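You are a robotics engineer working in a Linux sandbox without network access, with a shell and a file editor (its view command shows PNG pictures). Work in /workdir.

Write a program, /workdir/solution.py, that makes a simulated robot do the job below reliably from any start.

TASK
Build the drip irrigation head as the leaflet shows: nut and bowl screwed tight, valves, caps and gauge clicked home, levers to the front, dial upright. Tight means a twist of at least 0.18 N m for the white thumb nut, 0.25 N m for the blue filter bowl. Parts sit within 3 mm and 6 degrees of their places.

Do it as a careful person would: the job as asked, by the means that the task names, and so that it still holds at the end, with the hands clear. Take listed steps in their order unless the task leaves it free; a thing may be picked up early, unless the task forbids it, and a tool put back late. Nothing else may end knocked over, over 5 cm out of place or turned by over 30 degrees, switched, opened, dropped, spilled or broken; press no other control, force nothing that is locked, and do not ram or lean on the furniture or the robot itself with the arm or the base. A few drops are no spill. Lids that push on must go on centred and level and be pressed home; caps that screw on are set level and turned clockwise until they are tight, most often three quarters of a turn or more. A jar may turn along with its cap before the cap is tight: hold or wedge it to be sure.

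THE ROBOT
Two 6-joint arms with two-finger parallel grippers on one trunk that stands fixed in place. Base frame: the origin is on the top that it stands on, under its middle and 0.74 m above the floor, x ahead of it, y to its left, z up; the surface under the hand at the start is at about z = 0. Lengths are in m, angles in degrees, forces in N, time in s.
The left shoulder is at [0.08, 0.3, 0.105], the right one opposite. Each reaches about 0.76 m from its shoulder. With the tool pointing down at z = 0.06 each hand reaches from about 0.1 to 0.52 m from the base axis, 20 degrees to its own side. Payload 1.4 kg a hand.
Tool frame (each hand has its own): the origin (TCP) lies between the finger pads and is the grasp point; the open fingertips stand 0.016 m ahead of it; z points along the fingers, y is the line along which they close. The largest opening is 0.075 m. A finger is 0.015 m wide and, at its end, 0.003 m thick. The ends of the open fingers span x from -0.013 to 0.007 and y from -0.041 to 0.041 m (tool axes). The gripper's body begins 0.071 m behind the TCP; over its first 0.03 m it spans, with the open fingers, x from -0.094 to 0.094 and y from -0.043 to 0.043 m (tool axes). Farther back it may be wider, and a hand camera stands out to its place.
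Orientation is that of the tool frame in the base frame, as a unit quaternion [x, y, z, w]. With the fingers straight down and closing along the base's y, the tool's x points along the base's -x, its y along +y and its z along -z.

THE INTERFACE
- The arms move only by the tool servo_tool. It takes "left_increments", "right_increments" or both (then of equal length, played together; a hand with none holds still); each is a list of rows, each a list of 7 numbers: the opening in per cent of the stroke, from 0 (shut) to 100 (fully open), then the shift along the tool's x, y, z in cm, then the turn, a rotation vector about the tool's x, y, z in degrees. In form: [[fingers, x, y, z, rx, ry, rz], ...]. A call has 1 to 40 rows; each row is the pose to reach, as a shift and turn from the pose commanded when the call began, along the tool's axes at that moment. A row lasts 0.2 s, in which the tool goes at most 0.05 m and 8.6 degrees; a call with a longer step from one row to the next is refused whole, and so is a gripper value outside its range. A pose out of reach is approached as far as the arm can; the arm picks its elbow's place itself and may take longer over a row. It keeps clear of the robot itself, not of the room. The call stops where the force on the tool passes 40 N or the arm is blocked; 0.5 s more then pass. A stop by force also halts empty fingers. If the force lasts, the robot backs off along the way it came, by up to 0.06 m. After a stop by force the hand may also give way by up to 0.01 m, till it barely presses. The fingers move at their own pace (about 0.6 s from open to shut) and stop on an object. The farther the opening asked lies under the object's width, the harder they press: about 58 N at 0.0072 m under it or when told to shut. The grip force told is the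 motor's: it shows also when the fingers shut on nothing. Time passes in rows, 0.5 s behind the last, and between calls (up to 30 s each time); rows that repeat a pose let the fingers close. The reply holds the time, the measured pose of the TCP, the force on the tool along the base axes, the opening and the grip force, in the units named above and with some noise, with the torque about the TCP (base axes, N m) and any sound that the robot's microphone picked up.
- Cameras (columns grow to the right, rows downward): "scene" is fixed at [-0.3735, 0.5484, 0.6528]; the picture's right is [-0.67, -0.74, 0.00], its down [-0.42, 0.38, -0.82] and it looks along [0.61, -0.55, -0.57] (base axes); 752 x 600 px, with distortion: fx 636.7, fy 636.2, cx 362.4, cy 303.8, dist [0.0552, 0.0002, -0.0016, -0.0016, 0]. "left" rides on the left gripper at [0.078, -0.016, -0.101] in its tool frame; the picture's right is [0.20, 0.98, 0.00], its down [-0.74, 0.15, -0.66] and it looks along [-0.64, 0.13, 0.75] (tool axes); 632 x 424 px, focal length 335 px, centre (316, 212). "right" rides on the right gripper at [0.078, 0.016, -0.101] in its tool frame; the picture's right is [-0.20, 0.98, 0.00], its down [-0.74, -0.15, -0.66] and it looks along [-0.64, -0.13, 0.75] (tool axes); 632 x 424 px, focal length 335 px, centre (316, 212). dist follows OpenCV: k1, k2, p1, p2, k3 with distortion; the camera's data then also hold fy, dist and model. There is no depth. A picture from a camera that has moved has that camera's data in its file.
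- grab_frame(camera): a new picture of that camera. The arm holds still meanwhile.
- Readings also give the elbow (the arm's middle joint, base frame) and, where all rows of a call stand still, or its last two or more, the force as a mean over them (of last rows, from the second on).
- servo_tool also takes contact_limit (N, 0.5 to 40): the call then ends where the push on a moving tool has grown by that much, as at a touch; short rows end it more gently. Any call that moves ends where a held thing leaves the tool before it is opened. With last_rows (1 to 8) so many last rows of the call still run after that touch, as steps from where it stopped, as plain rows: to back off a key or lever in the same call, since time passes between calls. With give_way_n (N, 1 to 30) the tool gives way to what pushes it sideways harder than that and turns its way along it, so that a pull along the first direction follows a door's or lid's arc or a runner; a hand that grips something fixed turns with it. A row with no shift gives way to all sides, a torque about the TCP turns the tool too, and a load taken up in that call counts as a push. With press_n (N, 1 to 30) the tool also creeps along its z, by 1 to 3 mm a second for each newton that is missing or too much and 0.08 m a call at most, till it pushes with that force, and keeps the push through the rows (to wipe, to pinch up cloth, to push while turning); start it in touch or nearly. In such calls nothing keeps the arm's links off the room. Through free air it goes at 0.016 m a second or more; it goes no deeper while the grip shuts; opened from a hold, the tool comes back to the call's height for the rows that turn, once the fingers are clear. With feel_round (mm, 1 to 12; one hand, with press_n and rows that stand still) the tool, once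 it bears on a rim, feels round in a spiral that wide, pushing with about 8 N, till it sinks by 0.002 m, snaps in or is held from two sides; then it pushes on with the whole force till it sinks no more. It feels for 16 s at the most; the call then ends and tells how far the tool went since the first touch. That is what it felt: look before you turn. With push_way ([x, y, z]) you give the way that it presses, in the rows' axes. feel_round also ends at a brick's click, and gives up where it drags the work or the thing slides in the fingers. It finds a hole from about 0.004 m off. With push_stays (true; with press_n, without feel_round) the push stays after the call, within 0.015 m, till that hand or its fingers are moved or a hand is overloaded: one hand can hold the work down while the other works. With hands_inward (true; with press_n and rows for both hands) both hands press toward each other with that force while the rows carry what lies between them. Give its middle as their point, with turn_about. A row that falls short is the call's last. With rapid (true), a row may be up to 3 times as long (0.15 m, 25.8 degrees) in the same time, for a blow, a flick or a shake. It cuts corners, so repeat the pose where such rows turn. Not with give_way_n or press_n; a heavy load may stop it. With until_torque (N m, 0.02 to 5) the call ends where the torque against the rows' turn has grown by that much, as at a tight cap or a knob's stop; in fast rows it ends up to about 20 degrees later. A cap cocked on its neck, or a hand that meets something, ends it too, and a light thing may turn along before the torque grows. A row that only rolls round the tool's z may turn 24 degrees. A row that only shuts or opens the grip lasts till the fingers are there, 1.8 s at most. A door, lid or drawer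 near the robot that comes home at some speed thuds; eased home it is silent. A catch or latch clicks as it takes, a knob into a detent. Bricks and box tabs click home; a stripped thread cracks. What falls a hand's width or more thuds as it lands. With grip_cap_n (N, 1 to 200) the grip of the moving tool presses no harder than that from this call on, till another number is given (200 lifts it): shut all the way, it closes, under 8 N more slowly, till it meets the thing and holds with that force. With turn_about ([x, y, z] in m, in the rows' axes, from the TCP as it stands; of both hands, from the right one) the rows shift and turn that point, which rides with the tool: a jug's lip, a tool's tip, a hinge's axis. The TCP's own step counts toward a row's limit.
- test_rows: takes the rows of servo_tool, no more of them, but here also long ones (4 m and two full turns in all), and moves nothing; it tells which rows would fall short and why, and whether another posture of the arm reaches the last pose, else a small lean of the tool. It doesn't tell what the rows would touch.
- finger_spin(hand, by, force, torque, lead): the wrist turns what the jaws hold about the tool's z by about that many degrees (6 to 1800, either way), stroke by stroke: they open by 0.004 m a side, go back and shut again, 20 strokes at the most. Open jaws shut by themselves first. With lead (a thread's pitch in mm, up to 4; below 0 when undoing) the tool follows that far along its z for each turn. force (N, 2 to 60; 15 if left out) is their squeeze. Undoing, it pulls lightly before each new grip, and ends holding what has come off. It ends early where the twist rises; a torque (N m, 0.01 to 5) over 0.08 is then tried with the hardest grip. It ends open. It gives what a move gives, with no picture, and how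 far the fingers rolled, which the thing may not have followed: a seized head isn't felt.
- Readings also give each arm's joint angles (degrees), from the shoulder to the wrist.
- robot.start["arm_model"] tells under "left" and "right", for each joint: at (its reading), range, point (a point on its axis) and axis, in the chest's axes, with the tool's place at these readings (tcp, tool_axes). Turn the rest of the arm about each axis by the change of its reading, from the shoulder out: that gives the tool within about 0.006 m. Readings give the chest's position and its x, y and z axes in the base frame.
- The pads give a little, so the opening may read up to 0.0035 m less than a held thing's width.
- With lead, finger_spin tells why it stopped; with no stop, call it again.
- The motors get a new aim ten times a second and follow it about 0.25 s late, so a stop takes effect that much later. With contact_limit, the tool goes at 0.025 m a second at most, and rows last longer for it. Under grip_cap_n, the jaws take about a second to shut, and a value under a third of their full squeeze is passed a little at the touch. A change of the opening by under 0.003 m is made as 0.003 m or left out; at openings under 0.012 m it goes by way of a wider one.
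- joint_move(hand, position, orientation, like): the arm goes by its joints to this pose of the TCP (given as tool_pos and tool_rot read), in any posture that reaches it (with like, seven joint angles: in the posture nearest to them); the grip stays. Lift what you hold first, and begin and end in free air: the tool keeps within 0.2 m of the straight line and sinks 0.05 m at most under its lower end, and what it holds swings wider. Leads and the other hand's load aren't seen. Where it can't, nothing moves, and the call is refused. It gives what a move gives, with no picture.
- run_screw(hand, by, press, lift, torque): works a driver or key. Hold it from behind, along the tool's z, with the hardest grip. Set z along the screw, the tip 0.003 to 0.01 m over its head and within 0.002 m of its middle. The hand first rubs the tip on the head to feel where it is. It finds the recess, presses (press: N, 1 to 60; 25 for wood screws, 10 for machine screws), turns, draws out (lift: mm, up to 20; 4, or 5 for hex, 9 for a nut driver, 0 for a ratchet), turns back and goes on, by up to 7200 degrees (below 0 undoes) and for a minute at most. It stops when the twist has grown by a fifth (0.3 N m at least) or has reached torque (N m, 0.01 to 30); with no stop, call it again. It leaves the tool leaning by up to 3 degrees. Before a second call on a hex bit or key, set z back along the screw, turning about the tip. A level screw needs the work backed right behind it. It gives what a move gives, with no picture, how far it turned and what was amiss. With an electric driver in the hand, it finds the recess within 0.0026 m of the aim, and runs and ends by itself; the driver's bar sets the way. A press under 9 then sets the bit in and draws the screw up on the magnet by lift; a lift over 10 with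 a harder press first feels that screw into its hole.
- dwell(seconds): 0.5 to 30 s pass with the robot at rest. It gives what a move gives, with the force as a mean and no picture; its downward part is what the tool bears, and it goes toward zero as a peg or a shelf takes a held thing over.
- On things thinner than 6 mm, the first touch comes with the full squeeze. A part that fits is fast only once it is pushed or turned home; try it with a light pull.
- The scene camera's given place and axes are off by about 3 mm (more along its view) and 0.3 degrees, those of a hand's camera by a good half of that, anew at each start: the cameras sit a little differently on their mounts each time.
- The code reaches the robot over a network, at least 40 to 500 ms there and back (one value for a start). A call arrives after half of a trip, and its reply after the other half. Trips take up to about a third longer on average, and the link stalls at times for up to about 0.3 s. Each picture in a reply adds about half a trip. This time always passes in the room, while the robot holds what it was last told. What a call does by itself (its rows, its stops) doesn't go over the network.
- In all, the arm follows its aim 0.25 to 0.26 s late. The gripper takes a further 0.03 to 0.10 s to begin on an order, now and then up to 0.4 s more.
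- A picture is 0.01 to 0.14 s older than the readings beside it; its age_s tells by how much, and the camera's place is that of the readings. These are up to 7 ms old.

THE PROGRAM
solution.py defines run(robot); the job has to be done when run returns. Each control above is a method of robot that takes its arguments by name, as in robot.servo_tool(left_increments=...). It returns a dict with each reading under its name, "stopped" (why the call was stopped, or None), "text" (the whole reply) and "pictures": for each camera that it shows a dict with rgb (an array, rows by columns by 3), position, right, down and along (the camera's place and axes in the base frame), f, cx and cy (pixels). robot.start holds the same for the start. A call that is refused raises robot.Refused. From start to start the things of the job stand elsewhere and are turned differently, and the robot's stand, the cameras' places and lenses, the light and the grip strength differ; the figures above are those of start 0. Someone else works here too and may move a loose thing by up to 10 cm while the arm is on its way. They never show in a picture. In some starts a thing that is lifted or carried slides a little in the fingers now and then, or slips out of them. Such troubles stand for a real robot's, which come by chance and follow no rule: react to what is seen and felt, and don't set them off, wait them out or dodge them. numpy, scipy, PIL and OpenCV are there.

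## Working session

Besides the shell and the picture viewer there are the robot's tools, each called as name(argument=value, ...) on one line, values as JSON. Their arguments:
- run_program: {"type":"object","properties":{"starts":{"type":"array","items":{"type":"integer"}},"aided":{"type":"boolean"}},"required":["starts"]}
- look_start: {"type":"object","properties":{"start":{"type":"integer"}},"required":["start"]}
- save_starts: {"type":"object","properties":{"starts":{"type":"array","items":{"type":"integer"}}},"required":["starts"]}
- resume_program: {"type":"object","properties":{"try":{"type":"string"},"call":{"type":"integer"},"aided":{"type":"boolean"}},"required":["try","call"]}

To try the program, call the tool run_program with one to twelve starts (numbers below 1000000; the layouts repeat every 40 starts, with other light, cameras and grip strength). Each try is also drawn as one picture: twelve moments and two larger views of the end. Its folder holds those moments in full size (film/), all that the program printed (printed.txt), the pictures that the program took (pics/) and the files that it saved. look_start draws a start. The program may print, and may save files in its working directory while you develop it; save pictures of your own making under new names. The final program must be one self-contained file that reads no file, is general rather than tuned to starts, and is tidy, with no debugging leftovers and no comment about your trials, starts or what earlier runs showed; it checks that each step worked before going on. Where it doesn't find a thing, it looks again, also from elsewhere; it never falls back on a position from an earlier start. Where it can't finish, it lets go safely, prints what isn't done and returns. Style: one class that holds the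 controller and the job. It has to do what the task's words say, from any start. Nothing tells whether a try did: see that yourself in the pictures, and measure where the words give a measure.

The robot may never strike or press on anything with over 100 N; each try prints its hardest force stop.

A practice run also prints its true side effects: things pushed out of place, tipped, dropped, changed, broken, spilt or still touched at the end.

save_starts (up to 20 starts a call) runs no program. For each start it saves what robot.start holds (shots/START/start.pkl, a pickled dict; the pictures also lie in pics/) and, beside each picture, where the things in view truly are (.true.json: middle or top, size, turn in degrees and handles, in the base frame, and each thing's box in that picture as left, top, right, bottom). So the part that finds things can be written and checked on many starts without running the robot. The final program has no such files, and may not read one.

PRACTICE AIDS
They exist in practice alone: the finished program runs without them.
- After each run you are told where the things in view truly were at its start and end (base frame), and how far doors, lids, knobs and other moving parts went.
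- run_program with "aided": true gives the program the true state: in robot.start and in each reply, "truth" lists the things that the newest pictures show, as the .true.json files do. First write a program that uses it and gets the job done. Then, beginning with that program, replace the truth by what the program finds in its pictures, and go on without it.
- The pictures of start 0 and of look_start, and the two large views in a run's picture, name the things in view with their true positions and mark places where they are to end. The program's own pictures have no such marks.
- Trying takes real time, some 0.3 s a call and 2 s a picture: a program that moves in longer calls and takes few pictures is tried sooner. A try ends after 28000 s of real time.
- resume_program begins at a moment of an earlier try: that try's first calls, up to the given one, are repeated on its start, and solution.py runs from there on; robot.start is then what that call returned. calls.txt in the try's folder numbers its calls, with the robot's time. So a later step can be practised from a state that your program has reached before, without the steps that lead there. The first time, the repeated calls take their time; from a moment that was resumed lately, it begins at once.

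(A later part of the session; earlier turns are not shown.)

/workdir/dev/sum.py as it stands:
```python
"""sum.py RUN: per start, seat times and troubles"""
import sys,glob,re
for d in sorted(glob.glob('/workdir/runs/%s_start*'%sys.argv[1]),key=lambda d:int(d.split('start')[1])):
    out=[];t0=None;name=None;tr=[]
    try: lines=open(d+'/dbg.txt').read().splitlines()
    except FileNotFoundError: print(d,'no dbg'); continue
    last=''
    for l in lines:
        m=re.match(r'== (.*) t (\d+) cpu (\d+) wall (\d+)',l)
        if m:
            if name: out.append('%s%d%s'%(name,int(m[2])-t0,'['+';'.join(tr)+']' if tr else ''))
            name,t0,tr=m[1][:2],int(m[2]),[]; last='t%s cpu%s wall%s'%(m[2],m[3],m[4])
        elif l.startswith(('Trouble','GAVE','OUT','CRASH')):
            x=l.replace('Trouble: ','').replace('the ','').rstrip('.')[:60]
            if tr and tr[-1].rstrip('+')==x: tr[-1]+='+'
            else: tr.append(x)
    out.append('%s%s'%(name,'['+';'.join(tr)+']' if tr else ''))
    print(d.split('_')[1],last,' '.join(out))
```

run_program(starts=[335,337,298,137,482,484], aided=true)

```text
start 335: the program ran to its end; ended at 1693 s after 847 calls; force stops 0; side effects: none; picture: runs/043_start335/film.png
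truly, at the start (base frame, m): red sealing ring middle [0.25, 0.52, 0.015], turned -90.0 degrees; orange filter pack middle [0.489, 0.688, 0.007], turned -79.0 degrees; orange filter pack middle [0.162, 0.281, 0.007], turned 175.0 degrees; orange filter pack middle [0.388, 0.349, 0.007], turned -31.0 degrees; blue filter bowl middle [0.416, 0.541, 0.029], turned -175.0 degrees; small white cap middle [0.345, 0.284, 0.009], turned -96.0 degrees; pressure gauge middle [0.441, 0.216, 0.017], turned 113.0 degrees; red valve middle [0.392, -0.025, 0.042], turned -90.0 degrees; black outlet head middle [0.134, -0.017, 0.013], turned 25.0 degrees; blue valve middle [0.392, 0.105, 0.042], turned -90.0 degrees; black outlet head middle [0.179, -0.108, 0.016], turned -83.0 degrees; yellow valve middle [0.392, -0.09, 0.042], turned -90.0 degrees; black outlet head middle [0.198, -0.028, 0.016], turned -95.0 degrees; green valve middle [0.392, 0.04, 0.042], turned -90.0 degrees; black outlet head middle [0.289, -0.13, 0.013], turned -123.0 degrees; drip manifold middle [0.27, 0.23, 0.07], turned -90.0 degrees
truly, at the end (base frame, m): red sealing ring middle [0.271, 0.365, 0.053], turned 179.0 degrees; blue filter bowl middle [0.27, 0.365, 0.111], turned -125.0 degrees; small white cap middle [0.27, 0.365, 0.164], turned -111.0 degrees; pressure gauge middle [0.401, 0.185, 0.03], turned 67.0 degrees; red valve middle [0.262, 0.21, 0.078], turned -91.0 degrees; black outlet head middle [0.271, 0.055, 0.116], turned 92.0 degrees; blue valve middle [0.262, 0.158, 0.078], turned -91.0 degrees; black outlet head middle [0.27, 0.158, 0.116], turned -88.0 degrees; yellow valve middle [0.262, 0.106, 0.078], turned -91.0 degrees; black outlet head middle [0.27, 0.21, 0.116], turned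 -88.0 degrees; green valve middle [0.263, 0.055, 0.078], turned -91.0 degrees; black outlet head middle [0.27, 0.106, 0.116], turned -92.0 degrees; drip manifold middle [0.27, 0.23, 0.07], turned -90.0 degrees

start 337: the program ran to its end; ended at 1811 s after 788 calls; force stops 0; side effects: none; picture: runs/043_start337/film.png
truly, at the start (base frame, m): red sealing ring middle [0.25, 0.32, 0.015], turned -90.0 degrees; orange filter pack middle [0.121, 0.212, 0.007], turned 105.0 degrees; orange filter pack middle [0.337, 0.469, 0.007], turned 73.0 degrees; orange filter pack middle [0.177, 0.032, 0.007], turned 71.0 degrees; orange filter pack middle [0.226, 0.461, 0.007], turned 119.0 degrees; white thumb nut middle [0.382, 0.353, 0.008], turned 56.0 degrees; blue filter bowl middle [0.465, 0.207, 0.029], turned -60.0 degrees; small white cap middle [0.428, 0.099, 0.009], turned -115.0 degrees; pressure gauge middle [0.454, 0.037, 0.022], turned 158.0 degrees; red valve middle [0.392, -0.225, 0.042], turned -90.0 degrees; black outlet head middle [0.252, -0.22, 0.016], turned -90.0 degrees; blue valve middle [0.392, -0.095, 0.042], turned -90.0 degrees; black outlet head middle [0.295, -0.369, 0.013], turned -117.0 degrees; yellow valve middle [0.392, -0.29, 0.042], turned -90.0 degrees; black outlet head middle [0.229, -0.281, 0.016], turned -111.0 degrees; green valve middle [0.392, -0.16, 0.042], turned -90.0 degrees
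truly, at the end (base frame, m): red sealing ring middle [0.27, 0.165, 0.053], turned -138.0 degrees; blue filter bowl middle [0.27, 0.165, 0.111], turned 123.0 degrees; small white cap middle [0.27, 0.165, 0.164], turned -173.0 degrees; pressure gauge middle [0.4, -0.016, 0.03], turned -146.0 degrees; red valve middle [0.262, 0.009, 0.078], turned -88.0 degrees; black outlet head middle [0.27, -0.042, 0.116], turned -1.0 degrees; blue valve middle [0.262, -0.042, 0.078], turned -89.0 degrees; black outlet head middle [0.27, -0.147, 0.116], turned -91.0 degrees; yellow valve middle [0.263, -0.094, 0.078], turned -90.0 degrees; black outlet head middle [0.27, 0.01, 0.116], turned -179.0 degrees; green valve middle [0.262, -0.146, 0.078], turned -90.0 degrees; black outlet head middle [0.271, -0.095, 0.116], turned -93.0 degrees

start 298: the program ran to its end; ended at 1498 s after 695 calls; force stops 0; side effects: none; picture: runs/043_start298/film.png
truly, at the start (base frame, m): red sealing ring middle [0.25, 0.52, 0.015], turned -90.0 degrees; orange filter pack middle [0.458, 0.072, 0.007], turned 174.0 degrees; orange filter pack middle [0.652, 0.432, 0.007], turned -41.0 degrees; orange filter pack middle [0.061, 0.466, 0.007], turned -57.0 degrees; orange filter pack middle [0.525, 0.431, 0.007], turned -109.0 degrees; white thumb nut middle [0.355, 0.51, 0.008], turned 61.0 degrees; blue filter bowl middle [0.443, 0.415, 0.029], turned -99.0 degrees; small white cap middle [0.357, 0.292, 0.009], turned 178.0 degrees; pressure gauge middle [0.425, 0.244, 0.017], turned 153.0 degrees; red valve middle [0.392, -0.025, 0.042], turned -90.0 degrees; black outlet head middle [0.126, -0.06, 0.016], turned -61.0 degrees; blue valve middle [0.392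, 0.105, 0.042], turned -90.0 degrees; black outlet head middle [0.237, -0.072, 0.013], turned -71.0 degrees; yellow valve middle [0.392, -0.09, 0.042], turned -90.0 degrees; black outlet head middle [0.325, -0.027, 0.013], turned -176.0 degrees; green valve middle [0.392, 0.04, 0.042], turned -90.0 degrees
truly, at the end (base frame, m): red sealing ring middle [0.271, 0.365, 0.053], turned -179.0 degrees; blue filter bowl middle [0.27, 0.365, 0.111], turned 161.0 degrees; small white cap middle [0.27, 0.365, 0.164], turned 149.0 degrees; pressure gauge middle [0.27, 0.28, 0.066], turned -89.0 degrees; red valve middle [0.262, 0.21, 0.078], turned -91.0 degrees; black outlet head middle [0.27, 0.21, 0.116], turned -86.0 degrees; blue valve middle [0.262, 0.158, 0.078], turned -91.0 degrees; black outlet head middle [0.27, 0.106, 0.116], turned 0.0 degrees; yellow valve middle [0.262, 0.106, 0.078], turned -90.0 degrees; black outlet head middle [0.27, 0.055, 0.117], turned -176.0 degrees; green valve middle [0.263, 0.054, 0.078], turned -92.0 degrees; black outlet head middle [0.27, 0.158, 0.116], turned -86.0 degrees; drip manifold middle [0.27, 0.23, 0.07], turned -90.0 degrees

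start 137: the program ran to its end; ended at 1579 s after 768 calls; force stops 1, the hardest at 40 N; side effects: none; picture: runs/043_start137/film.png
truly, at the start (base frame, m): red sealing ring middle [0.25, 0.32, 0.015], turned -90.0 degrees; orange filter pack middle [0.121, 0.212, 0.007], turned 105.0 degrees; orange filter pack middle [0.337, 0.469, 0.007], turned 73.0 degrees; orange filter pack middle [0.177, 0.032, 0.007], turned 71.0 degrees; orange filter pack middle [0.226, 0.461, 0.007], turned 119.0 degrees; white thumb nut middle [0.382, 0.353, 0.008], turned 56.0 degrees; blue filter bowl middle [0.465, 0.207, 0.029], turned -60.0 degrees; small white cap middle [0.428, 0.099, 0.009], turned -115.0 degrees; pressure gauge middle [0.454, 0.037, 0.022], turned 158.0 degrees; red valve middle [0.392, -0.225, 0.042], turned -90.0 degrees; black outlet head middle [0.252, -0.22, 0.016], turned -90.0 degrees; blue valve middle [0.392, -0.095, 0.042], turned -90.0 degrees; black outlet head middle [0.295, -0.369, 0.013], turned -117.0 degrees; yellow valve middle [0.392, -0.29, 0.042], turned -90.0 degrees; black outlet head middle [0.229, -0.281, 0.016], turned -111.0 degrees; green valve middle [0.392, -0.16, 0.042], turned -90.0 degrees
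truly, at the end (base frame, m): red sealing ring middle [0.27, 0.164, 0.053], turned -74.0 degrees; blue filter bowl middle [0.27, 0.165, 0.111], turned 144.0 degrees; small white cap middle [0.27, 0.165, 0.164], turned -99.0 degrees; pressure gauge middle [0.27, 0.08, 0.066], turned -89.0 degrees; red valve middle [0.262, 0.01, 0.078], turned -89.0 degrees; black outlet head middle [0.27, -0.042, 0.117], turned -2.0 degrees; blue valve middle [0.262, -0.042, 0.078], turned -89.0 degrees; black outlet head middle [0.27, -0.147, 0.116], turned -179.0 degrees; yellow valve middle [0.262, -0.094, 0.078], turned -90.0 degrees; black outlet head middle [0.27, 0.01, 0.116], turned 178.0 degrees; green valve middle [0.262, -0.147, 0.078], turned -89.0 degrees; black outlet head middle [0.27, -0.094, 0.116], turned -93.0 degrees

start 482: the program ran to its end; ended at 1472 s after 643 calls; force stops 0; side effects: none; picture: runs/043_start482/film.png
truly, at the start (base frame, m): red sealing ring middle [0.25, 0.22, 0.015], turned -90.0 degrees; orange filter pack middle [0.574, 0.279, 0.007], turned 112.0 degrees; orange filter pack middle [0.371, 0.162, 0.007], turned 107.0 degrees; orange filter pack middle [0.409, 0.278, 0.007], turned 165.0 degrees; orange filter pack middle [0.045, 0.158, 0.007], turned 131.0 degrees; white thumb nut middle [0.33, 0.261, 0.008], turned -165.0 degrees; blue filter bowl middle [0.48, 0.16, 0.029], turned 74.0 degrees; pressure gauge middle [0.368, -0.078, 0.017], turned 46.0 degrees; red valve middle [0.392, -0.325, 0.042], turned -90.0 degrees; black outlet head middle [0.193, -0.357, 0.016], turned -97.0 degrees; blue valve middle [0.392, -0.195, 0.042], turned -90.0 degrees; black outlet head middle [0.15, -0.436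, 0.013], turned 52.0 degrees; yellow valve middle [0.392, -0.39, 0.042], turned -90.0 degrees; black outlet head middle [0.163, -0.239, 0.013], turned 25.0 degrees; green valve middle [0.392, -0.26, 0.042], turned -90.0 degrees; black outlet head middle [0.329, -0.452, 0.016], turned -82.0 degrees
truly, at the end (base frame, m): blue filter bowl middle [0.27, 0.065, 0.111], turned 144.0 degrees; small white cap middle [0.27, 0.065, 0.164], turned -69.0 degrees; pressure gauge middle [0.27, -0.02, 0.066], turned -89.0 degrees; red valve middle [0.262, -0.09, 0.078], turned -89.0 degrees; black outlet head middle [0.27, -0.09, 0.116], turned -1.0 degrees; blue valve middle [0.262, -0.142, 0.078], turned -90.0 degrees; black outlet head middle [0.27, -0.194, 0.116], turned 178.0 degrees; yellow valve middle [0.262, -0.194, 0.078], turned -89.0 degrees; black outlet head middle [0.27, -0.246, 0.116], turned -89.0 degrees; green valve middle [0.262, -0.246, 0.078], turned -89.0 degrees; black outlet head middle [0.27, -0.142, 0.116], turned -88.0 degrees

start 484: the program ran to its end; ended at 1341 s after 668 calls; force stops 0; side effects: none; picture: runs/043_start484/film.png
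truly, at the start (base frame, m): red sealing ring middle [0.25, 0.22, 0.015], turned -90.0 degrees; orange filter pack middle [0.127, 0.158, 0.007], turned -79.0 degrees; orange filter pack middle [0.165, 0.0, 0.007], turned 5.0 degrees; orange filter pack middle [0.48, -0.088, 0.007], turned 102.0 degrees; orange filter pack middle [0.081, 0.006, 0.007], turned 175.0 degrees; white thumb nut middle [0.329, 0.253, 0.008], turned -165.0 degrees; blue filter bowl middle [0.51, 0.308, 0.029], turned 145.0 degrees; small white cap middle [0.373, 0.052, 0.009], turned -96.0 degrees; red valve middle [0.392, -0.325, 0.042], turned -90.0 degrees; black outlet head middle [0.154, -0.358, 0.016], turned -115.0 degrees; blue valve middle [0.392, -0.195, 0.042], turned -90.0 degrees; black outlet head middle [0.253, -0.457, 0.016], turned -69.0 degrees; yellow valve middle [0.392, -0.39, 0.042], turned -90.0 degrees; black outlet head middle [0.301, -0.335, 0.016], turned -72.0 degrees; green valve middle [0.392, -0.26, 0.042], turned -90.0 degrees; black outlet head middle [0.331, -0.393, 0.016], turned -61.0 degrees
truly, at the end (base frame, m): red sealing ring middle [0.271, 0.065, 0.053], turned -69.0 degrees; blue filter bowl middle [0.27, 0.065, 0.111], turned 70.0 degrees; small white cap middle [0.27, 0.065, 0.164], turned -97.0 degrees; pressure gauge middle [0.27, -0.02, 0.066], turned -90.0 degrees; red valve middle [0.262, -0.09, 0.078], turned -90.0 degrees; black outlet head middle [0.27, -0.246, 0.116], turned -95.0 degrees; blue valve middle [0.262, -0.142, 0.078], turned -90.0 degrees; black outlet head middle [0.27, -0.194, 0.116], turned -92.0 degrees; yellow valve middle [0.262, -0.194, 0.078], turned -90.0 degrees; black outlet head middle [0.27, -0.09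, 0.116], turned -92.0 degrees; green valve middle [0.262, -0.246, 0.078], turned -89.0 degrees; black outlet head middle [0.27, -0.142, 0.116], turned 0.0 degrees
```

```bash
cd /workdir && for s in 335 337; do echo "#### $s"; awk '/^== gauge/,/^== cap/' runs/043_start$s/dbg.txt | cut -c1-200; done; python3 dev/sum.py 043 | cut -c1-250
```

```text
#### 335
== gauge t 808 cpu 34 wall 1222
    look left score 0.33 n 34 reach 6 surprise 1.3 moved [ 0.  0. -0.  0.  0.  0.]
  seen gauge q 3.5 turn_known False | T d=[ 1. -0.  0.] yaw 113 tilt 57 z -16
  plan left 7.6 lean 3 change [-2.12 -1.68  4.5  -0.63  0.02  0.2 ]
  at grasp [ 1.26 -0.83 -2.32 -0.13 -0.44 -0.78] 0.29999999999999993
  load 0.60 1.2 [-0.31 -0.6   0.    0.1  -0.63 -0.17] slid 0.62 [ 0.88 -1.08 -3.55 -0.05 -5.86 -0.07] | T d=[-0.  0. -0.] yaw 27 tilt 2 z 29
  to spare [406.13 189.66   8.  ] lean 54
  load 0.56 1.5 [ 0.01 -0.74  0.04 -0.03 -0.11  0.01] slid 0.67 [ 5.94 -1.85 -7.02  0.09 -0.79 -0.23] | T d=[-0.  1. -0.] yaw 27 tilt 1 z 25
  over rim 22 [ 0.29 -0.52 19.39 -0.38 -3.23 -1.43]
  sunk 0 [ 7.33 -2.06 12.74 -1.1  -2.79 -0.22] 3.7 | T d=[13. -9. 14.] yaw 26 tilt 3 z 21
  sunk 3 [ 7.25 -1.72 11.8  -1.04 -2.55 -0.01] 7.3999999999999995 | T d=[13. -9. 14.] yaw 27 tilt 3 z 21
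  sunk 8 [ 6.83 -1.   10.62 -0.89 -2.27  0.27] 11.7 | T d=[13. -9. 14.] yaw 27 tilt 2 z 21
  load 0.65 0.4 [-0.22  0.    0.19 -0.03 -0.38  0.03] slid 0.65 [-0.37  0.02  0.33 -0.04 -0.52  0.05] | T d=[ 5. -7.  1.] yaw 27 tilt 1 z 25
  over rim 22 [-0.3   0.09 15.88 -0.22 -1.76 -0.23]
  sunk 0 [ 7.9  -1.83 12.4  -0.86 -2.61  0.19] 6.5 | T d=[ 13. -10.  14.] yaw 27 tilt 2 z 21
  sunk 3 [ 7.53 -1.61 11.55 -0.81 -2.47  0.23] 9.2 | T d=[ 13. -10.  14.] yaw 27 tilt 2 z 21
  sunk 8 [ 7.01 -1.18 10.4  -0.69 -2.26  0.32] 13.7 | T d=[ 13. -10.  14.] yaw 27 tilt 2 z 21
  load 0.61 0.3 [ 0.03 -0.08 -0.05  0.01 -0.21 -0.03] slid 0.61 [ 0.08 -0.08 -0.11  0.01 -0.17 -0.03] | T d=[ 6. -7.  1.] yaw 26 tilt 2 z 26
  over rim 22 [ 1.97  0.25 17.28  0.33 -1.87 -0.46]
  sunk 0 [ 8.7  -4.65 11.97 -1.46 -2.55 -0.92] 5.6000000000000005 | T d=[ 14. -12.  14.] yaw 26 tilt 2 z 21
  sunk 3 [ 8.54 -5.13 11.51 -1.67 -2.51 -0.81] 7.9 | T d=[ 14. -12.  14.] yaw 26 tilt 2 z 21
  sunk 8 [ 8.12 -5.06 10.09 -1.84 -2.15 -0.59] 12.200000000000001 | T d=[ 15. -12.  14.] yaw 26 tilt 2 z 21
  load 0.69 3.7 [ 2.58 -0.2  -1.34  0.09  3.24 -0.14] slid 0.70 [ 2.6  -0.19 -1.26  0.07  3.47 -0.14] | T d=[ 6. -8.  2.] yaw 26 tilt 2 z 23
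  over rim 22 [-4.8   1.97 12.84  3.18  0.53 -0.74]
  sunk 0 [ 4.15 -4.18 10.59 -1.07 -2.54 -0.89] 4.8999999999999995 | T d=[ 10. -13.  14.] yaw 26 tilt 5 z 20
  sunk 3 [ 4.   -3.79  9.83 -1.55 -2.35 -1.  ] 6.5 | T d=[ 10. -13.  14.] yaw 25 tilt 5 z 20
  sunk 8 [ 3.3  -3.93  8.33 -1.67 -2.16 -0.79] 12.9 | T d=[ 10. -13.  14.] yaw 26 tilt 5 z 20
  load 0.62 0.7 [ 0.13  0.01  0.13 -0.18  0.22  0.2 ] slid 0.62 [ 0.13 -0.    0.13 -0.17  0.22  0.19] | T d=[ 5. -6.  1.] yaw 26 tilt 4 z 25
  over rim 22 [ 0.99 -0.89 15.54 -2.33 -2.77  0.28]
  sunk 0 [ 9.01 -4.51 12.21 -1.36 -2.75 -0.83] 2.0 | T d=[ 14. -11.  14.] yaw 26 tilt 2 z 21
  sunk 3 [ 9.   -3.82 11.41 -1.13 -2.54 -0.75] 6.0 | T d=[ 14. -11.  14.] yaw 26 tilt 2 z 21
  sunk 8 [ 8.49 -3.19 10.2  -0.96 -2.25 -0.62] 9.9 | T d=[ 14. -11.  14.] yaw 26 tilt 2 z 21
  load 0.67 1.0 [ 0.65 -0.12 -0.16 -0.01  0.73 -0.02] slid 0.67 [ 0.87 -0.12 -0.13  0.03  1.25 -0.07] | T d=[ 5. -6.  1.] yaw 26 tilt 1 z 23
  over rim 22 [ 0.45  2.24 14.52  0.18 -0.98 -0.57]
  sunk 0 [ 9.88 -0.18 11.7  -0.74 -3.   -0.07] 5.3999999999999995 | T d=[16. -7. 14.] yaw 26 tilt 3 z 20
  sunk 3 [ 9.54 -0.14 10.89 -0.77 -2.78  0.07] 7.8999999999999995 | T d=[16. -7. 14.] yaw 27 tilt 3 z 21
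  sunk 8 [ 9.18  0.29  9.69 -0.68 -2.58  0.22] 12.700000000000001 | T d=[16. -7. 14.] yaw 27 tilt 3 z 21
  load 0.63 0.8 [-0.06  0.07  0.29 -0.23 -0.02  0.27] slid 0.60 [ 3.2  -0.21 -1.5   0.06  4.27 -0.12] | T d=[ 5. -7.  1.] yaw 26 tilt 1 z 24
  over rim 22 [-1.4  -0.75 14.8  -0.52 -1.99 -0.32]
  sunk 0 [ 8.29 -3.62 11.93 -1.29 -2.69 -0.09] 3.3000000000000003 | T d=[ 14. -10.  14.] yaw 26 tilt 2 z 21
  sunk 3 [ 7.96 -3.33 11.47 -1.21 -2.6  -0.04] 5.6 | T d=[ 14. -10.  14.] yaw 26 tilt 2 z 21
  sunk 8 [ 7.86 -2.81 10.54 -1.06 -2.3   0.09] 10.200000000000001 | T d=[ 14. -11.  14.] yaw 26 tilt 2 z 21
Trouble: the gauge does not go in.
  load 0.51 0.8 [-0.13  0.21  0.24 -0.2  -0.51  0.27] slid 0.50 [-0.17  0.26  0.36 -0.2  -0.44  0.29] | T d=[ 6.  8. -0.] yaw 132 tilt 2 z 30
  to spare [406.13 189.66   8.  ] lean 54
  load 0.60 3.2 [ 2.35  0.06 -1.31 -0.14  2.46  0.21] slid 0.62 [ 2.26  0.15 -0.85 -0.15  2.91  0.23] | T d=[7. 8. 1.] yaw 131 tilt 3 z 21
  over rim 22 [ 0.16  0.43 13.7  -3.81  1.43  0.35]
  sunk 0 [ 4.56  0.94 10.89  1.1  -1.76  0.05] 5.199999999999999 | T d=[12. 10. 14.] yaw 132 tilt 4 z 21
  sunk 3 [ 4.51  1.34 10.49  1.35 -1.91  0.13] 8.799999999999999 | T d=[12. 10. 14.] yaw 132 tilt 4 z 20
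  sunk 8 [ 3.95  1.49  9.29  1.42 -1.81  0.09] 14.799999999999999 | T d=[12. 10. 14.] yaw 131 tilt 5 z 20
  load 0.53 0.9 [-0.32  0.19  0.7  -0.18 -0.63  0.24] slid 0.53 [-0.8   0.25  1.05 -0.25 -1.12  0.33] | T d=[6. 7. 1.] yaw 132 tilt 1 z 23
  over rim 22 [ 0.67 -0.8  14.53  1.02 -2.05 -0.69]
  sunk 0 [ 5.9   0.4  12.3   0.35 -2.64  0.1 ] 6.8 | T d=[12.  8. 14.] yaw 132 tilt 2 z 21
  sunk 3 [ 5.53 -0.07 11.73  0.24 -2.45  0.05] 9.2 | T d=[12.  8. 14.] yaw 132 tilt 2 z 21
  sunk 8 [ 5.19  0.02 10.85  0.27 -2.28  0.03] 13.1 | T d=[12.  8. 14.] yaw 132 tilt 2 z 21
  load 0.57 2.6 [ 1.52  0.32 -0.18 -0.15  1.94  0.26] slid 0.58 [ 1.7   0.3  -0.09 -0.1   2.48  0.2 ] | T d=[6. 8. 1.] yaw 131 tilt 3 z 21
  over rim 22 [ 1.75  0.86 13.37 -3.01  1.89 -0.01]
  sunk 0 [ 6.39  0.89 11.4   0.98 -1.55 -0.04] 5.4 | T d=[13.  9. 14.] yaw 132 tilt 3 z 21
  sunk 3 [ 6.36  1.73 10.93  1.22 -1.84  0.09] 7.800000000000001 | T d=[13.  9. 14.] yaw 132 tilt 4 z 21
  sunk 8 [ 5.79  1.74  9.41  1.47 -1.74  0.12] 12.8 | T d=[13.  8. 14.] yaw 132 tilt 4 z 21
  load 0.54 1.1 [-0.19  0.34  0.8  -0.21 -0.32  0.31] slid 0.53 [-0.39  0.37  1.   -0.25 -0.44  0.38] | T d=[6. 8. 1.] yaw 132 tilt 1 z 24
  over rim 22 [-1.81 -0.29 14.1   0.73 -1.05 -0.43]
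  sunk 0 [ 2.92  1.31 12.4   0.46 -1.46 -0.18] 7.5 | T d=[ 9.  9. 14.] yaw 131 tilt 1 z 22
  sunk 3 [ 2.36  0.98 11.63  0.46 -1.1  -0.52] 11.299999999999999 | T d=[ 9.  9. 14.] yaw 131 tilt 1 z 22
  sunk 8 [ 1.72  1.17 10.83  0.62 -0.79 -0.71] 16.2 | T d=[ 9.  9. 14.] yaw 131 tilt 1 z 22
  load 0.53 1.8 [ 1.14  0.38 -0.11 -0.1   1.25  0.22] slid 0.57 [ 1.54  0.41 -0.06 -0.09  2.18  0.22] | T d=[7. 8. 1.] yaw 131 tilt 3 z 21
  over rim 22 [ 1.41 -2.5  13.47 -2.7   0.73 -0.01]
  sunk 0 [ 5.85  0.18 11.57  0.77 -1.79  0.26] 5.699999999999999 | T d=[13.  8. 14.] yaw 132 tilt 2 z 21
  sunk 3 [ 5.95  0.87 11.18  1.03 -2.25  0.41] 7.5 | T d=[13.  8. 14.] yaw 132 tilt 3 z 21
  sunk 8 [ 5.49  0.58  9.69  1.18 -2.21  0.29] 13.2 | T d=[13.  8. 14.] yaw 132 tilt 4 z 21
  load 0.59 1.1 [ 0.52  0.39  0.23 -0.05  0.38  0.17] slid 0.59 [ 0.55  0.41  0.34 -0.04  0.6   0.16] | T d=[7. 8. 0.] yaw 132 tilt 1 z 22
  over rim 22 [ 0.65  1.53 13.48 -0.39 -0.39 -0.6 ]
  sunk 0 [ 6.25  4.58 12.3   0.85 -1.99  0.29] 4.6000000000000005 | T d=[13. 13. 14.] yaw 132 tilt 2 z 21
  sunk 3 [ 6.47  5.56 11.57  1.15 -2.09  0.38] 7.3 | T d=[13. 13. 14.] yaw 132 tilt 2 z 21
  sunk 8 [ 5.81  5.27 10.43  1.28 -1.99  0.31] 11.7 | T d=[13. 12. 14.] yaw 132 tilt 2 z 21
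  load 0.60 4.0 [ 2.77 -0.02 -1.16  0.18  3.26 -0.21] slid 0.62 [ 2.71  0.2  -0.7   0.01  3.85  0.03] | T d=[7. 9. 2.] yaw 132 tilt 2 z 22
  over rim 22 [-1.55 -0.83 12.66 -3.64  1.78  0.45]
  sunk 0 [ 3.54 -0.66 10.41  0.69 -1.76  0.11] 2.8999999999999995 | T d=[11.  9. 14.] yaw 132 tilt 4 z 21
  sunk 3 [ 3.45 -0.45 10.04  0.95 -1.97  0.22] 6.7 | T d=[11.  9. 14.] yaw 132 tilt 5 z 20
  sunk 8 [ 2.67 -0.76  8.63  1.12 -2.07  0.08] 10.2 | T d=[11.  9. 14.] yaw 132 tilt 5 z 20
Trouble: the gauge does not go in.
  load 0.58 0.9 [ 0.1   0.12  0.54 -0.22 -0.11  0.26] slid 0.58 [ 0.11  0.13  0.56 -0.21 -0.05  0.26] | T d=[ 5. -2. -8.] yaw 57 tilt 57 z -1
  to spare [120.09 104.08   5.2 ] lean 3
  down [ 0.31 -1.19  6.94 -0.19 -0.06 -0.  ] 11.6 | T d=[ 6. -2. -0.] yaw 58 tilt 58 z -16
  down [ 0.66 -0.83  6.87 -0.29 -0.24 -0.13] 12.0 | T d=[ 6. -2. -0.] yaw 58 tilt 58 z -16
  down [-0.01 -1.02  6.83 -0.32 -0.07 -0.  ] 15.0 | T d=[ 6. -2. -0.] yaw 58 tilt 58 z -16
  seen gauge q 3.9 turn_known False | T d=[-1.  1.  1.] yaw 58 tilt 57 z -19
  plan left 7.2 lean 18 change [-0.86  5.49  3.18 -7.08 -2.82  5.63]
  at grasp [-0.2   1.09  0.99 -0.38  0.16  0.01] 2.5999999999999996
  load 0.56 2.5 [ 0.88 -0.43 -1.59 -0.3   0.5   0.28] slid 0.59 [ 4.6  -1.   -5.88 -0.04  1.07  0.07] | T d=[ 1.  0. -0.] yaw 67 tilt 2 z 29
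  to spare [406.13 189.66   8.  ] lean 41
  load 0.51 4.0 [ 1.93 -0.53 -2.76 -0.09  0.6   0.1 ] slid 0.60 [ 4.54 -0.9  -5.78 -0.06  1.09  0.09] | T d=[2. 0. 0.] yaw 67 tilt 1 z 25
  over rim 22 [-0.68  0.26 18.31 -0.84 -1.01  0.03]
  sunk 0 [10.22 -0.48 13.57 -0.45 -2.63  0.43] 5.4 | T d=[12. -1. 14.] yaw 68 tilt 3 z 21
  sunk 3 [ 9.89 -0.2  12.79 -0.35 -2.53  0.38] 11.1 | T d=[13. -1. 14.] yaw 68 tilt 3 z 21
  sunk 8 [ 9.61  0.65 11.83 -0.11 -2.43  0.43] 14.8 | T d=[13. -1. 14.] yaw 68 tilt 3 z 21
  load 0.53 2.2 [ 0.58 -0.29 -1.36 -0.34  0.4   0.3 ] slid 0.58 [ 4.56 -0.91 -5.85 -0.1   1.14  0.13] | T d=[-0.  0.  1.] yaw 67 tilt 1 z 25
  over rim 22 [-1.95  0.31 14.31  0.06 -0.37 -0.23]
  sunk 0 [-0.23  0.14 -0.25  0.03 -0.01 -0.01] 3.6 | T d=[ 1. -0.  0.] yaw 67 tilt 0 z 8
  down [-0.23  0.14 -0.25  0.03 -0.01 -0.01] 4.5 | T d=[ 1. -0.  0.] yaw 67 tilt 0 z 8
GAVE UP gauge
== cap t 1171 cpu 45 wall 1622
#### 337
== gauge t 946 cpu 42 wall 1315
    look left score 0.64 n 11 reach 6 surprise 0.5 moved [0. 0. 0. 0. 0. 0.]
  seen gauge q 2.6 turn_known False | T d=[ 1. -0.  1.] yaw 158 tilt 180 z 0
  plan left 22.2 lean 45 change [ 3.74  2.48  0.33 -0.25  0.64  0.15]
  at grasp [ 0.84 -0.82  0.92 -0.53 -0.19 -0.45] 0.8999999999999999
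  load 0.47 2.6 [ 0.47 -1.12  0.51 -0.43 -1.25  0.42] slid 0.57 [-1.29 -0.66  4.18 -0.42 -0.3   0.41] | T d=[-1. -0.  0.] yaw 82 tilt 177 z 18
  to spare [174.49 -12.05  43.8 ] lean 44
  down [ 1.25 -1.   -0.83 -0.06 -0.16 -0.19] 2.5 | T d=[ 2. -2.  0.] yaw 82 tilt 179 z 0
  seen gauge q 4.9 turn_known False | T d=[ 0. -1. -1.] yaw 82 tilt 180 z 0
  plan left 15.9 lean 35 change [-17.46   0.23  -0.1   -2.81  -1.04  -0.07]
  at grasp [ 0.6   2.21 -0.15 -0.08  0.26  0.09] 0.10000000000000003
  load 0.73 3.0 [-0.84 -0.76 -0.59 -0.13  2.96 -0.09] slid 0.76 [ 1.88 -0.32  1.37  0.51 -3.12  0.44] | T d=[ 0. -0. -0.] yaw -121 tilt 91 z 13
  load 0.85 2.7 [ 0.86 -0.    0.65  0.87 -0.95  0.64] slid 0.85 [ 0.87 -0.01  0.67  0.87 -0.98  0.64] | T d=[ 0. -1. -1.] yaw 81 tilt 177 z 27
    look left score 0.55 n 291 reach 6 surprise 4.0 moved [-0.2 -0.9  2.8 -0.4 -0.2 -0.1]
  load 0.52 2.5 [ 1.1   0.04  0.25  0.78 -1.06  0.58] slid 0.49 [ 1.1  -0.03 -0.3   0.54 -0.5   0.39] | T d=[ 1. -1.  1.] yaw -157 tilt 92 z 35
  to spare [113.67  82.13  23.6 ] lean 54
Trouble: the left arm fell short.
    look left score 0.00 n 0 reach 6 surprise 0.0 moved [ 0. -0.  0.  0.  0.  0.]
  load 0.60 3.0 [-0.68 -0.82 -1.01 -0.07  2.83 -0.06] slid 0.60 [-0.84 -0.82 -0.96 -0.11  3.08 -0.08] | T d=[ 1. -0. -0.] yaw -94 tilt 94 z -2
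  load 0.81 2.4 [-0.45 -0.4  -0.47  0.36  1.98  0.23] slid 0.80 [-0.51 -0.49 -0.51  0.24  2.13  0.15] | T d=[ 1. -0.  0.] yaw 81 tilt 177 z 22
  to spare [174.49 -12.05  43.8 ] lean 33
  down [ 1.1  -0.1   1.83 -1.67  0.71  0.94] 3.1 | T d=[ 2. -2.  1.] yaw 83 tilt 176 z 0
  seen gauge q 5.1 turn_known False 
  plan left 16.0 lean 35 change [-14.88   1.3   -2.39  -1.41  -0.76   0.27]
  slip in 0.024 [ 0.81  0.5   0.25 -0.48 -0.12  0.47] [0.87 0.23 0.33] [ 1.2  5.  -0.2] [19.09]
  slip in 0 [-4.79  2.99 -0.97  0.68  0.19  0.02] [1.55 5.57 0.06] [-3.1 -2.7  0.9] [18.54]
  slip in 0 [-1.45 -1.34 -0.86 -0.35  0.11 -0.01] [2.15 0.06 0.43] [-0.1  0.3 -1.8] [18.57]
    look left score 0.00 n 0 reach 6 surprise 0.0 moved [ 0. -0. -0.  0.  0.  0.]
  load 0.58 3.0 [-0.25 -0.62 -0.8   0.24  2.63  0.1 ] slid 0.60 [ 2.64 -0.56  0.85  0.09 -3.46  0.08] | T d=[ 1. -0. -0.] yaw -92 tilt 92 z 7
  to spare [278.67 462.64  23.6 ] lean 59
  down [ 1.4   0.25 -1.36 -0.26 -0.51 -0.25] 2.7 | T d=[ 3. -0.  0.] yaw -88 tilt 87 z -11
    look left score 0.00 n 0 reach 6 surprise 0.0 moved [ 0.  0. -0.  0.  0.  0.]
  seen gauge q 3.1 turn_known False | T d=[1. 0. 1.] yaw -90 tilt 90 z -9
  plan left 13.8 lean 33 change [-7.6   0.33  2.8   4.26 -6.79  0.31]
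  at grasp [-1.34 -0.31 -0.77 -0.76 -0.54  0.77] 0.7
  load 0.51 1.4 [-0.83 -0.1  -0.1  -0.13 -0.89  0.22] slid 0.51 [-0.83 -0.1  -0.14 -0.1  -1.08  0.19] | T d=[ 0. -1. -1.] yaw -145 tilt 1 z 26
  to spare [394.47 -17.6    8.  ] lean 59
  load 0.59 1.0 [-0.77 -0.11 -0.28  0.01 -0.21 -0.03] slid 0.67 [-0.71 -0.32 -1.11  0.06 -2.32 -0.11] | T d=[ 0. -2.  1.] yaw -145 tilt 1 z 28
  over rim 22 [ 0.71  0.9  18.78  0.   -0.26  0.31]
  sunk 0 [-0.52 -1.49 11.85 -1.2  -0.49 -0.68] 6.3 | T d=[ 2. -2. 14.] yaw -146 tilt 1 z 21
  sunk 3 [-1.05 -1.35 10.77 -1.28 -0.45 -0.76] 9.899999999999999 | T d=[ 2. -2. 14.] yaw -146 tilt 1 z 21
  sunk 8 [-1.98 -0.76  9.11 -1.16 -0.18 -0.71] 13.6 | T d=[ 2. -2. 14.] yaw -146 tilt 1 z 21
  load 0.61 1.2 [-0.67 -0.2  -0.52 -0.02 -0.02  0.02] slid 0.64 [-0.67 -0.36 -1.31  0.06 -2.16 -0.12] | T d=[-0. -1.  0.] yaw -145 tilt 1 z 24
  over rim 22 [-2.72  0.43 16.12  0.37 -0.71 -0.23]
  sunk 0 [ 5.04 -6.5  12.16 -1.57 -1.63 -0.3 ] 2.5 | T d=[ 5. -9. 14.] yaw -145 tilt 2 z 21
  sunk 3 [ 4.41 -6.54 11.24 -1.9  -1.55 -0.55] 6.0 | T d=[ 5. -9. 14.] yaw -146 tilt 3 z 21
  sunk 8 [ 3.27 -6.    9.61 -1.91 -1.24 -0.62] 10.1 | T d=[ 5. -9. 14.] yaw -146 tilt 3 z 21
  load 0.49 1.7 [-1.27 -0.07 -0.21 -0.07 -0.52  0.12] slid 0.60 [-1.61  0.08  0.66 -0.04  0.96  0.05] | T d=[ 0. -0. -1.] yaw -145 tilt 1 z 21
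  over rim 22 [ 1.46  0.45 15.06 -0.39 -0.96 -0.01]
  sunk 0 [ 5.25 -4.7  12.67 -1.99 -1.47 -0.97] 3.6999999999999997 | T d=[ 6. -5. 14.] yaw -146 tilt 2 z 21
  sunk 3 [ 5.74 -5.13 11.74 -2.12 -1.57 -0.94] 6.199999999999999 | T d=[ 7. -6. 14.] yaw -146 tilt 2 z 21
  sunk 8 [ 5.14 -4.8  10.15 -2.05 -1.28 -0.83] 9.5 | T d=[ 7. -6. 14.] yaw -146 tilt 2 z 21
  load 0.57 3.3 [ 1.81 -0.66 -2.69  0.04  2.21 -0.06] slid 0.58 [ 2.37 -0.78 -3.42  0.08  1.9  -0.14] | T d=[ 1. -3.  1.] yaw -145 tilt 1 z 23
  over rim 22 [-5.42  3.12 12.93  2.25  0.32 -0.44]
  sunk 0 [ 1.05 -4.13 11.18 -1.63 -1.46 -1.23] 2.3 | T d=[ 2. -8. 14.] yaw -146 tilt 4 z 21
  sunk 3 [ 0.86 -4.33 10.47 -1.71 -1.21 -1.08] 4.699999999999999 | T d=[ 3. -8. 14.] yaw -146 tilt 4 z 21
  sunk 8 [-0.59 -4.35  8.82 -1.78 -0.79 -1.21] 11.0 | T d=[ 3. -8. 14.] yaw -147 tilt 4 z 20
  load 0.59 1.5 [-0.76 -0.29 -0.6  -0.06 -0.29  0.09] slid 0.66 [-0.74 -0.31 -0.62 -0.01 -0.25 -0.  ] | T d=[ 0. -1. -0.] yaw -145 tilt 2 z 27
  over rim 22 [-0.8  -0.57 14.93 -2.39 -0.65  0.04]
  sunk 0 [ 6.54 -7.49 12.75 -1.78 -1.22 -0.51] 0.9999999999999998 | T d=[ 7. -9. 14.] yaw -146 tilt 1 z 21
  sunk 3 [ 6.11 -6.96 11.69 -1.46 -1.1  -0.47] 3.3 | T d=[ 7. -9. 14.] yaw -146 tilt 1 z 21
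  sunk 8 [ 4.57 -6.67  9.84 -1.03 -0.55 -0.58] 8.1 | T d=[ 7. -9. 14.] yaw -146 tilt 1 z 22
  load 0.60 2.4 [ 1.04 -0.62 -1.83  0.05  2.35 -0.09] slid 0.60 [ 1.08 -0.62 -1.88  0.05  2.38 -0.08] | T d=[ 1. -3.  1.] yaw -146 tilt 1 z 22
  over rim 22 [ 2.9   1.05 17.65  1.61 -0.91 -0.32]
  sunk 0 [-1.64  2.38 -1.83  0.41  0.61 -0.3 ] 0.19999999999999973 | T d=[-0. -1.  0.] yaw -146 tilt 1 z 8
  down [-1.64  2.38 -1.83  0.41  0.61 -0.3 ] 2.4 | T d=[-0. -1.  0.] yaw -146 tilt 1 z 8
GAVE UP gauge
== cap t 1290 cpu 96 wall 1690
start137 t1576 cpu124 wall2309 ri71 pa75[pack slipped out of fingers] pa50 pa37 pa45 nu293[nut is not where it was seen] bo225 ga155 ca44 re55 bl47 ye77[yellow valve slid through fingers] gr36 he47 he48 he40 he102 en
start298 t1494 cpu84 wall2349 ri56 pa50 pa49 pa42 pa48 nu287 bo207 ga146 ca46 re44 bl36 ye74 gr50 he45 he48 he80 he114 en
start335 t1688 cpu89 wall2479 ri87 pa35 pa38 pa48 pa38 nu283 bo199 ga363[gauge does not go in+;GAVE UP gauge] ca41 re47 bl37 ye56 gr52 he42 he47 he72 he123 en
start337 t1808 cpu141 wall2656 ri78 pa47 pa54 pa52 pa45 nu315 bo256 ga344[left arm fell short;GAVE UP gauge] ca42 re60 bl45 ye44 gr46 he50 he48 he50 he133 en
start482 t1468 cpu83 wall2330 ri58 pa49 pa47 pa47 pa60[pack is not where it was seen] nu314 bo209 ga61 ca43 re52 bl37 ye41 gr47 he46 he50 he86 he121 en
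start484 t1338 cpu66 wall2121 ri74 pa38 pa38 pa41 pa72[pack is not where it was seen+] nu305 bo205 ga97 ca55 re48 bl41 ye42 gr35 he44 he42 he45 he36 en
```

```bash
cd /workdir && cat dev/at.py; cat dev/state.py; grep -n "GAUGE" src/10_models.py; grep -n "^GAUGE = " -A8 src/10_models.py; grep -n "RACK" src/10_models.py
```

```text
"""at.py cols scale RUN_startS:t0-t1[:step] ... : pictures by robot time"""
from lib import *
from PIL import Image,ImageDraw
cols,sc=int(sys.argv[1]),float(sys.argv[2]); sel=[]
for a in sys.argv[3:]:
    run,span,*step=a.split(':'); t0,t1=map(float,span.split('-')); pics,L=runpics('/workdir/runs/'+run)
    sel+=[(run[-3:],f,r['t']) for f,c,r,i in pics if t0<=r['t']<=t1][::int(step[0]) if step else 1]
W,H=int(632*sc),int(424*sc); im=Image.new('RGB',(W*cols,H*((len(sel)+cols-1)//cols)))
for i,(s,f,t) in enumerate(sel):
    p=Image.open(f).convert('RGB').resize((W,H),Image.LANCZOS); ImageDraw.Draw(p).text((3,3),'%s %s t%.0f'%(s,os.path.basename(f)[:-4],t),fill=(255,255,0)); im.paste(p,(W*(i%cols),H*(i//cols)))
im.save('/workdir/v/a.png'); print(len(sel))
"""restore(run,pic): an Assembler as it was at that look, and the view"""
from ov import *
class R:
    def note(self,*a,**k): pass
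def restore(name,pic):
    run=sorted(glob.glob(f'/workdir/runs/{name}*'),key=len)[0]; pics,L=runpics(run)
    r=R(); r.start=dict(L[0][2]); r.start['pictures']={c:loadpic(f'{run}/pics/000_{c}.png') for c in ('scene','left','right')}
    A=Assembler(r); A.versus=lambda *a:''
    f,c,last,i=[p for p in pics if int(os.path.basename(p[0]).split('_')[0])==pic][0]
    j=[k for k in range(i+1,i+3) if L[k][0]=='note:look'][0]; n=L[j][1]
    A.read(last)
    for arm in A.arms:
        for x in L[:j+1]:
            if x[0]=='note:look' and x[1]['arm']==arm.name and x[1]['sighting'] is not None:
                arm.sightings.append(x[1]['sighting'])
                if len(arm.sightings)<8: calibrate(arm)
        if arm.sightings: calibrate(arm); calibrate(arm)
        arm.aim=arm.q.copy()
    A.bench,A.leaflet=n['bench'],n['leaflet']; A.make_seats()
    A.parts=[SimpleNamespace(kind=KN[k],pose=P,fitted=ft,quality=2.0,turn_known=True) for k,P,ft in n['parts']]
    for p in A.parts:
        if p.fitted: min((s for s in A.seats if s.kind is p.kind and not s.done),key=lambda s:length(s.pose[:3,3]-p.pose[:3,3])).done=True
    arm=A.busy=[a for a in A.arms if a.name==n['arm']][0]; arm.q,arm.play=n['q'],n['play']
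    if n['load']:
        arm.load=SimpleNamespace(kind=KN[n['load'][0]],grasp=n['load'][1],gripped=n['load'][1],turn_known=True,troubles=0,fitted=False,quality=2.0,gap=arm.gap)
    v=view_of(f,n); v.robot=n['robot']; v.anchored=n['anchored']; A.truth=L[i][2].get('truth')
    return A,arm,v
78:FILTER_Y, GAUGE_Y = 135, 50
94:    rod((30, 56.6), 12, "grey", (0, GAUGE_Y), 6.5),
155:GAUGE = part_kind("gauge", "black", joined(rod((0, 13.2), 6.2, "brass"), rod((13.2, 27.2), 9, "brass"),
162:KINDS = (BOWL, *VALVES.values(), RING, PACK, GAUGE, HEAD, NUT, CAP)
155:GAUGE = part_kind("gauge", "black", joined(rod((0, 13.2), 6.2, "brass"), rod((13.2, 27.2), 9, "brass"),
156-                                           rod((27.2, 43.4), 23.6, "black"), rod((43.4, 43.8), 21.7, "white")),
157-                  44, 48, 35, (14, 44), (0, 57, 90, 180), turns=1, racked=True)
158-BARBS = joined(*[rod((20.8, 31), 1.7, "black", (x, y)) for x in (-5.5, 5.5) for y in (-5.5, 5.5)])
159-HEAD = part_kind("head", "black", joined(rod((0, 13), 12.6, "black", bore=6.5), rod((13, 20.8), 12.6, "black"), BARBS),
160-                 32, 26, 11, (0, 32), (0, 90, 180), turns=4)
161-VALVES = {colour: valve_kind(colour) for colour in SOCKET_Y}
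162-KINDS = (BOWL, *VALVES.values(), RING, PACK, GAUGE, HEAD, NUT, CAP)
163-RING_ON_STAND = ring_poses(RING_STAND, ((15, 17, 2), (12, 16, 8), (29, 20, 5.5)))
80:RACK_HOLES = np.array([[130, y, 8] for y in (-45, -125, -190, -255, -320)]) * MM
81:RACK_TOPS = np.array([[130, y, 22] for y in (-85, -157, -222, -287)]) * MM
```

```bash
cd /workdir && sed -n 232,256p src/60_do.py; sed -n 274,325p src/40_job.py
```

```text
            self.glide(arm, self.holding_at(arm, aim, rim + 0.007), foot, touching=True)
        raise Trouble("the %s does not go in" % arm.load.kind.name)

    def set_down(self, arm, place, target):
        """Lowers the load until it rests at the target."""
        height = target[2, 3]
        for rim, following in zip(place.rims, place.rims[1:] + [None]):
            self.pass_rim(arm, target, rim, height if following is None else following + 0.005, following is None)
        if place.pushed:
            return self.push_home(arm)
        foot = arm.load.grasp[:3, 3]
        if not place.rims:
            self.approach(arm, self.holding_at(arm, target), foot, 0.008, 1.5 * MM)
            self.sink(arm, foot, target[:3, 3] - 0.003 * Z)
        for press in (0.002, 0.006, 0.012):
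            print("  down", twist_between(target, self.tool_of(arm) @ arm.load.grasp) / UNITS, arm.push, self.versus(arm.load.kind, target))  # dev
            if self.foot_of(arm)[2] < height + (0.0015 if place.rims else 0.0028):
                return
            self.glide(arm, self.holding_at(arm, target, height - press), foot, touching=True)
        allowed = 0.004 if place.rims or place.final else 0.011 * (1 + arm.load.troubles)
        if self.foot_of(arm)[2] > height + allowed:
            raise Trouble("the %s does not come down to its place" % arm.load.kind.name)

    def push_home(self, arm):
        """Pushes the load down, ever harder, until it clicks."""
    def glide(self, arm, goal, point=PADS, pace=0.35, touching=False):
        reply = self.follow(arm, self.line_to(arm, goal, point), pace, 2, touching)
        if reply["stopped"] and not touching:
            raise Trouble("the %s hand ran into something" % arm.name)

    def with_elbow_still(self, arm, q, point, place):
        """The posture near q that has the tool's point at that place.

        A joint at rest sticks and then jumps. With the elbow still, these jumps don't throw the tool aside.
        """
        q = q.copy()
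        for _ in range(3):
            now = apply(self.tool_of(arm, q), point)
            q[[0, 1, 3]] += np.linalg.solve(jacobian(arm.base, q, now)[:3, [0, 1, 3]], place - now)
        return q

    def approach(self, arm, goal, point, height, within):
        """Brings the tool's point that high over its place at the goal, all joints taking a short run-up."""
        place = apply(goal, point) + height * Z
        q = self.with_elbow_still(arm, self.angles_for(arm, goal), point, place)
        before = self.angles_for(arm, shifted(self.tool_of(arm, q), 0.008 * Z))
        run_up = np.where(q >= before, 1, -1) * np.maximum(np.abs(q - before), RUN_UP)
        run_up[[0, 4, 5]] = np.where(np.abs(q - before) < RUN_UP / 2, RUN_UP, run_up)[[0, 4, 5]]
        path = self.line_to(arm, self.tool_of(arm, q - run_up), point)[:-1] + [q - run_up, q - 0.5 * run_up, q]
        if self.follow(arm, path, 0.5, hold=2)["stopped"]:
            raise Trouble("the %s hand ran into something" % arm.name)
        self.trim(arm, point, place, within)

    def sink(self, arm, point, place, then=(), touching=True):
        """Lowers the tool's point to the place with the elbow still, and goes on through the postures then."""
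        now = apply(self.tool_of(arm), point)
        path = [self.with_elbow_still(arm, arm.q, point, now + share * (place - now)) for share in (0.5, 1)]
        return self.follow(arm, path + list(then), 0.25, 2, touching)

    def trim(self, arm, point, place, within):
        """Moves the tool's point sideways over the place, by the two joints that run smoothly enough for that."""
        for _ in range(4):
            now = apply(self.tool_of(arm), point)
            self.robot.note("miss", miss=place - now)  # dev
            if length((place - now)[:2]) < within:
                return
            step = np.zeros(6)
            step[[0, 3]] = np.linalg.lstsq(jacobian(arm.base, arm.q, now)[:2, [0, 3]], (place - now)[:2], rcond=None)[0]
            step = np.clip(step, -1.2 * DEG, 1.2 * DEG)
            turned = (np.abs(step) > 0.06 * DEG) & (np.sign(step) != arm.way)
            arm.way = np.where(turned, np.sign(step), arm.way)
            lead = np.where(turned, 0.8 * np.where(step > 0, arm.lags[1], arm.lags[0]), arm.aim - arm.q)
            self.drive(arm, [arm.q + step + lead], hold=2)
        self.robot.note("miss", miss=place - apply(self.tool_of(arm), point))  # dev

    def press(self, arm, rest, point, force):
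        """Leads the joints beyond the aim rest by as much as pushes the tool's point down with that force."""
```

```bash
cd /workdir/dev && export OMP_NUM_THREADS=1 && python3 at.py 3 0.8 043_start335:815-860 && sed -n 210,233p ../src/60_do.py | grep -v "# dev"
```

```text
3
    def pass_rim(self, arm, target, rim, bottom, narrow):
        """Lowers the load's foot past a rim; where it stands on the rim, it lifts it and tries round about."""
        entry, depth = max(rim - 0.004, bottom), max(rim - 0.014, bottom - 0.002 * narrow)
        for offset in SEEK:
            aim = shifted(target, offset)
            self.approach(arm, self.holding_at(arm, aim, entry), arm.load.grasp[:3, 3], rim + 0.004 - entry,
                          (0.6 if narrow else 1.5) * MM)
            if narrow or offset.any():
                self.check_load(arm)
                self.trim(arm, arm.load.grasp[:3, 3], aim[:3, 3], 0.4 * MM)
            foot, goal = arm.load.grasp[:3, 3], self.holding_at(arm, aim, entry)
            free, flex = arm.push, FLEX * min(1, angle_between(goal[:3, 2], -Z) / (25 * DEG)) ** 2
            self.sink(arm, foot, apply(goal, foot), self.line_to(arm, self.holding_at(arm, aim, depth), foot, goal))
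            rest = arm.aim
            for force in (0, 3, 8) if narrow else (0, 3):
                if force:
                    self.press(arm, rest, foot, force)
                height = self.foot_of(arm)[2] + flex * max(arm.push - free, 0)
                if self.snaps or height < max(rim - 0.0035, (rim + bottom) / 2):
                    return
            self.glide(arm, self.holding_at(arm, aim, rim + 0.007), foot, touching=True)
        raise Trouble("the %s does not go in" % arm.load.kind.name)
```

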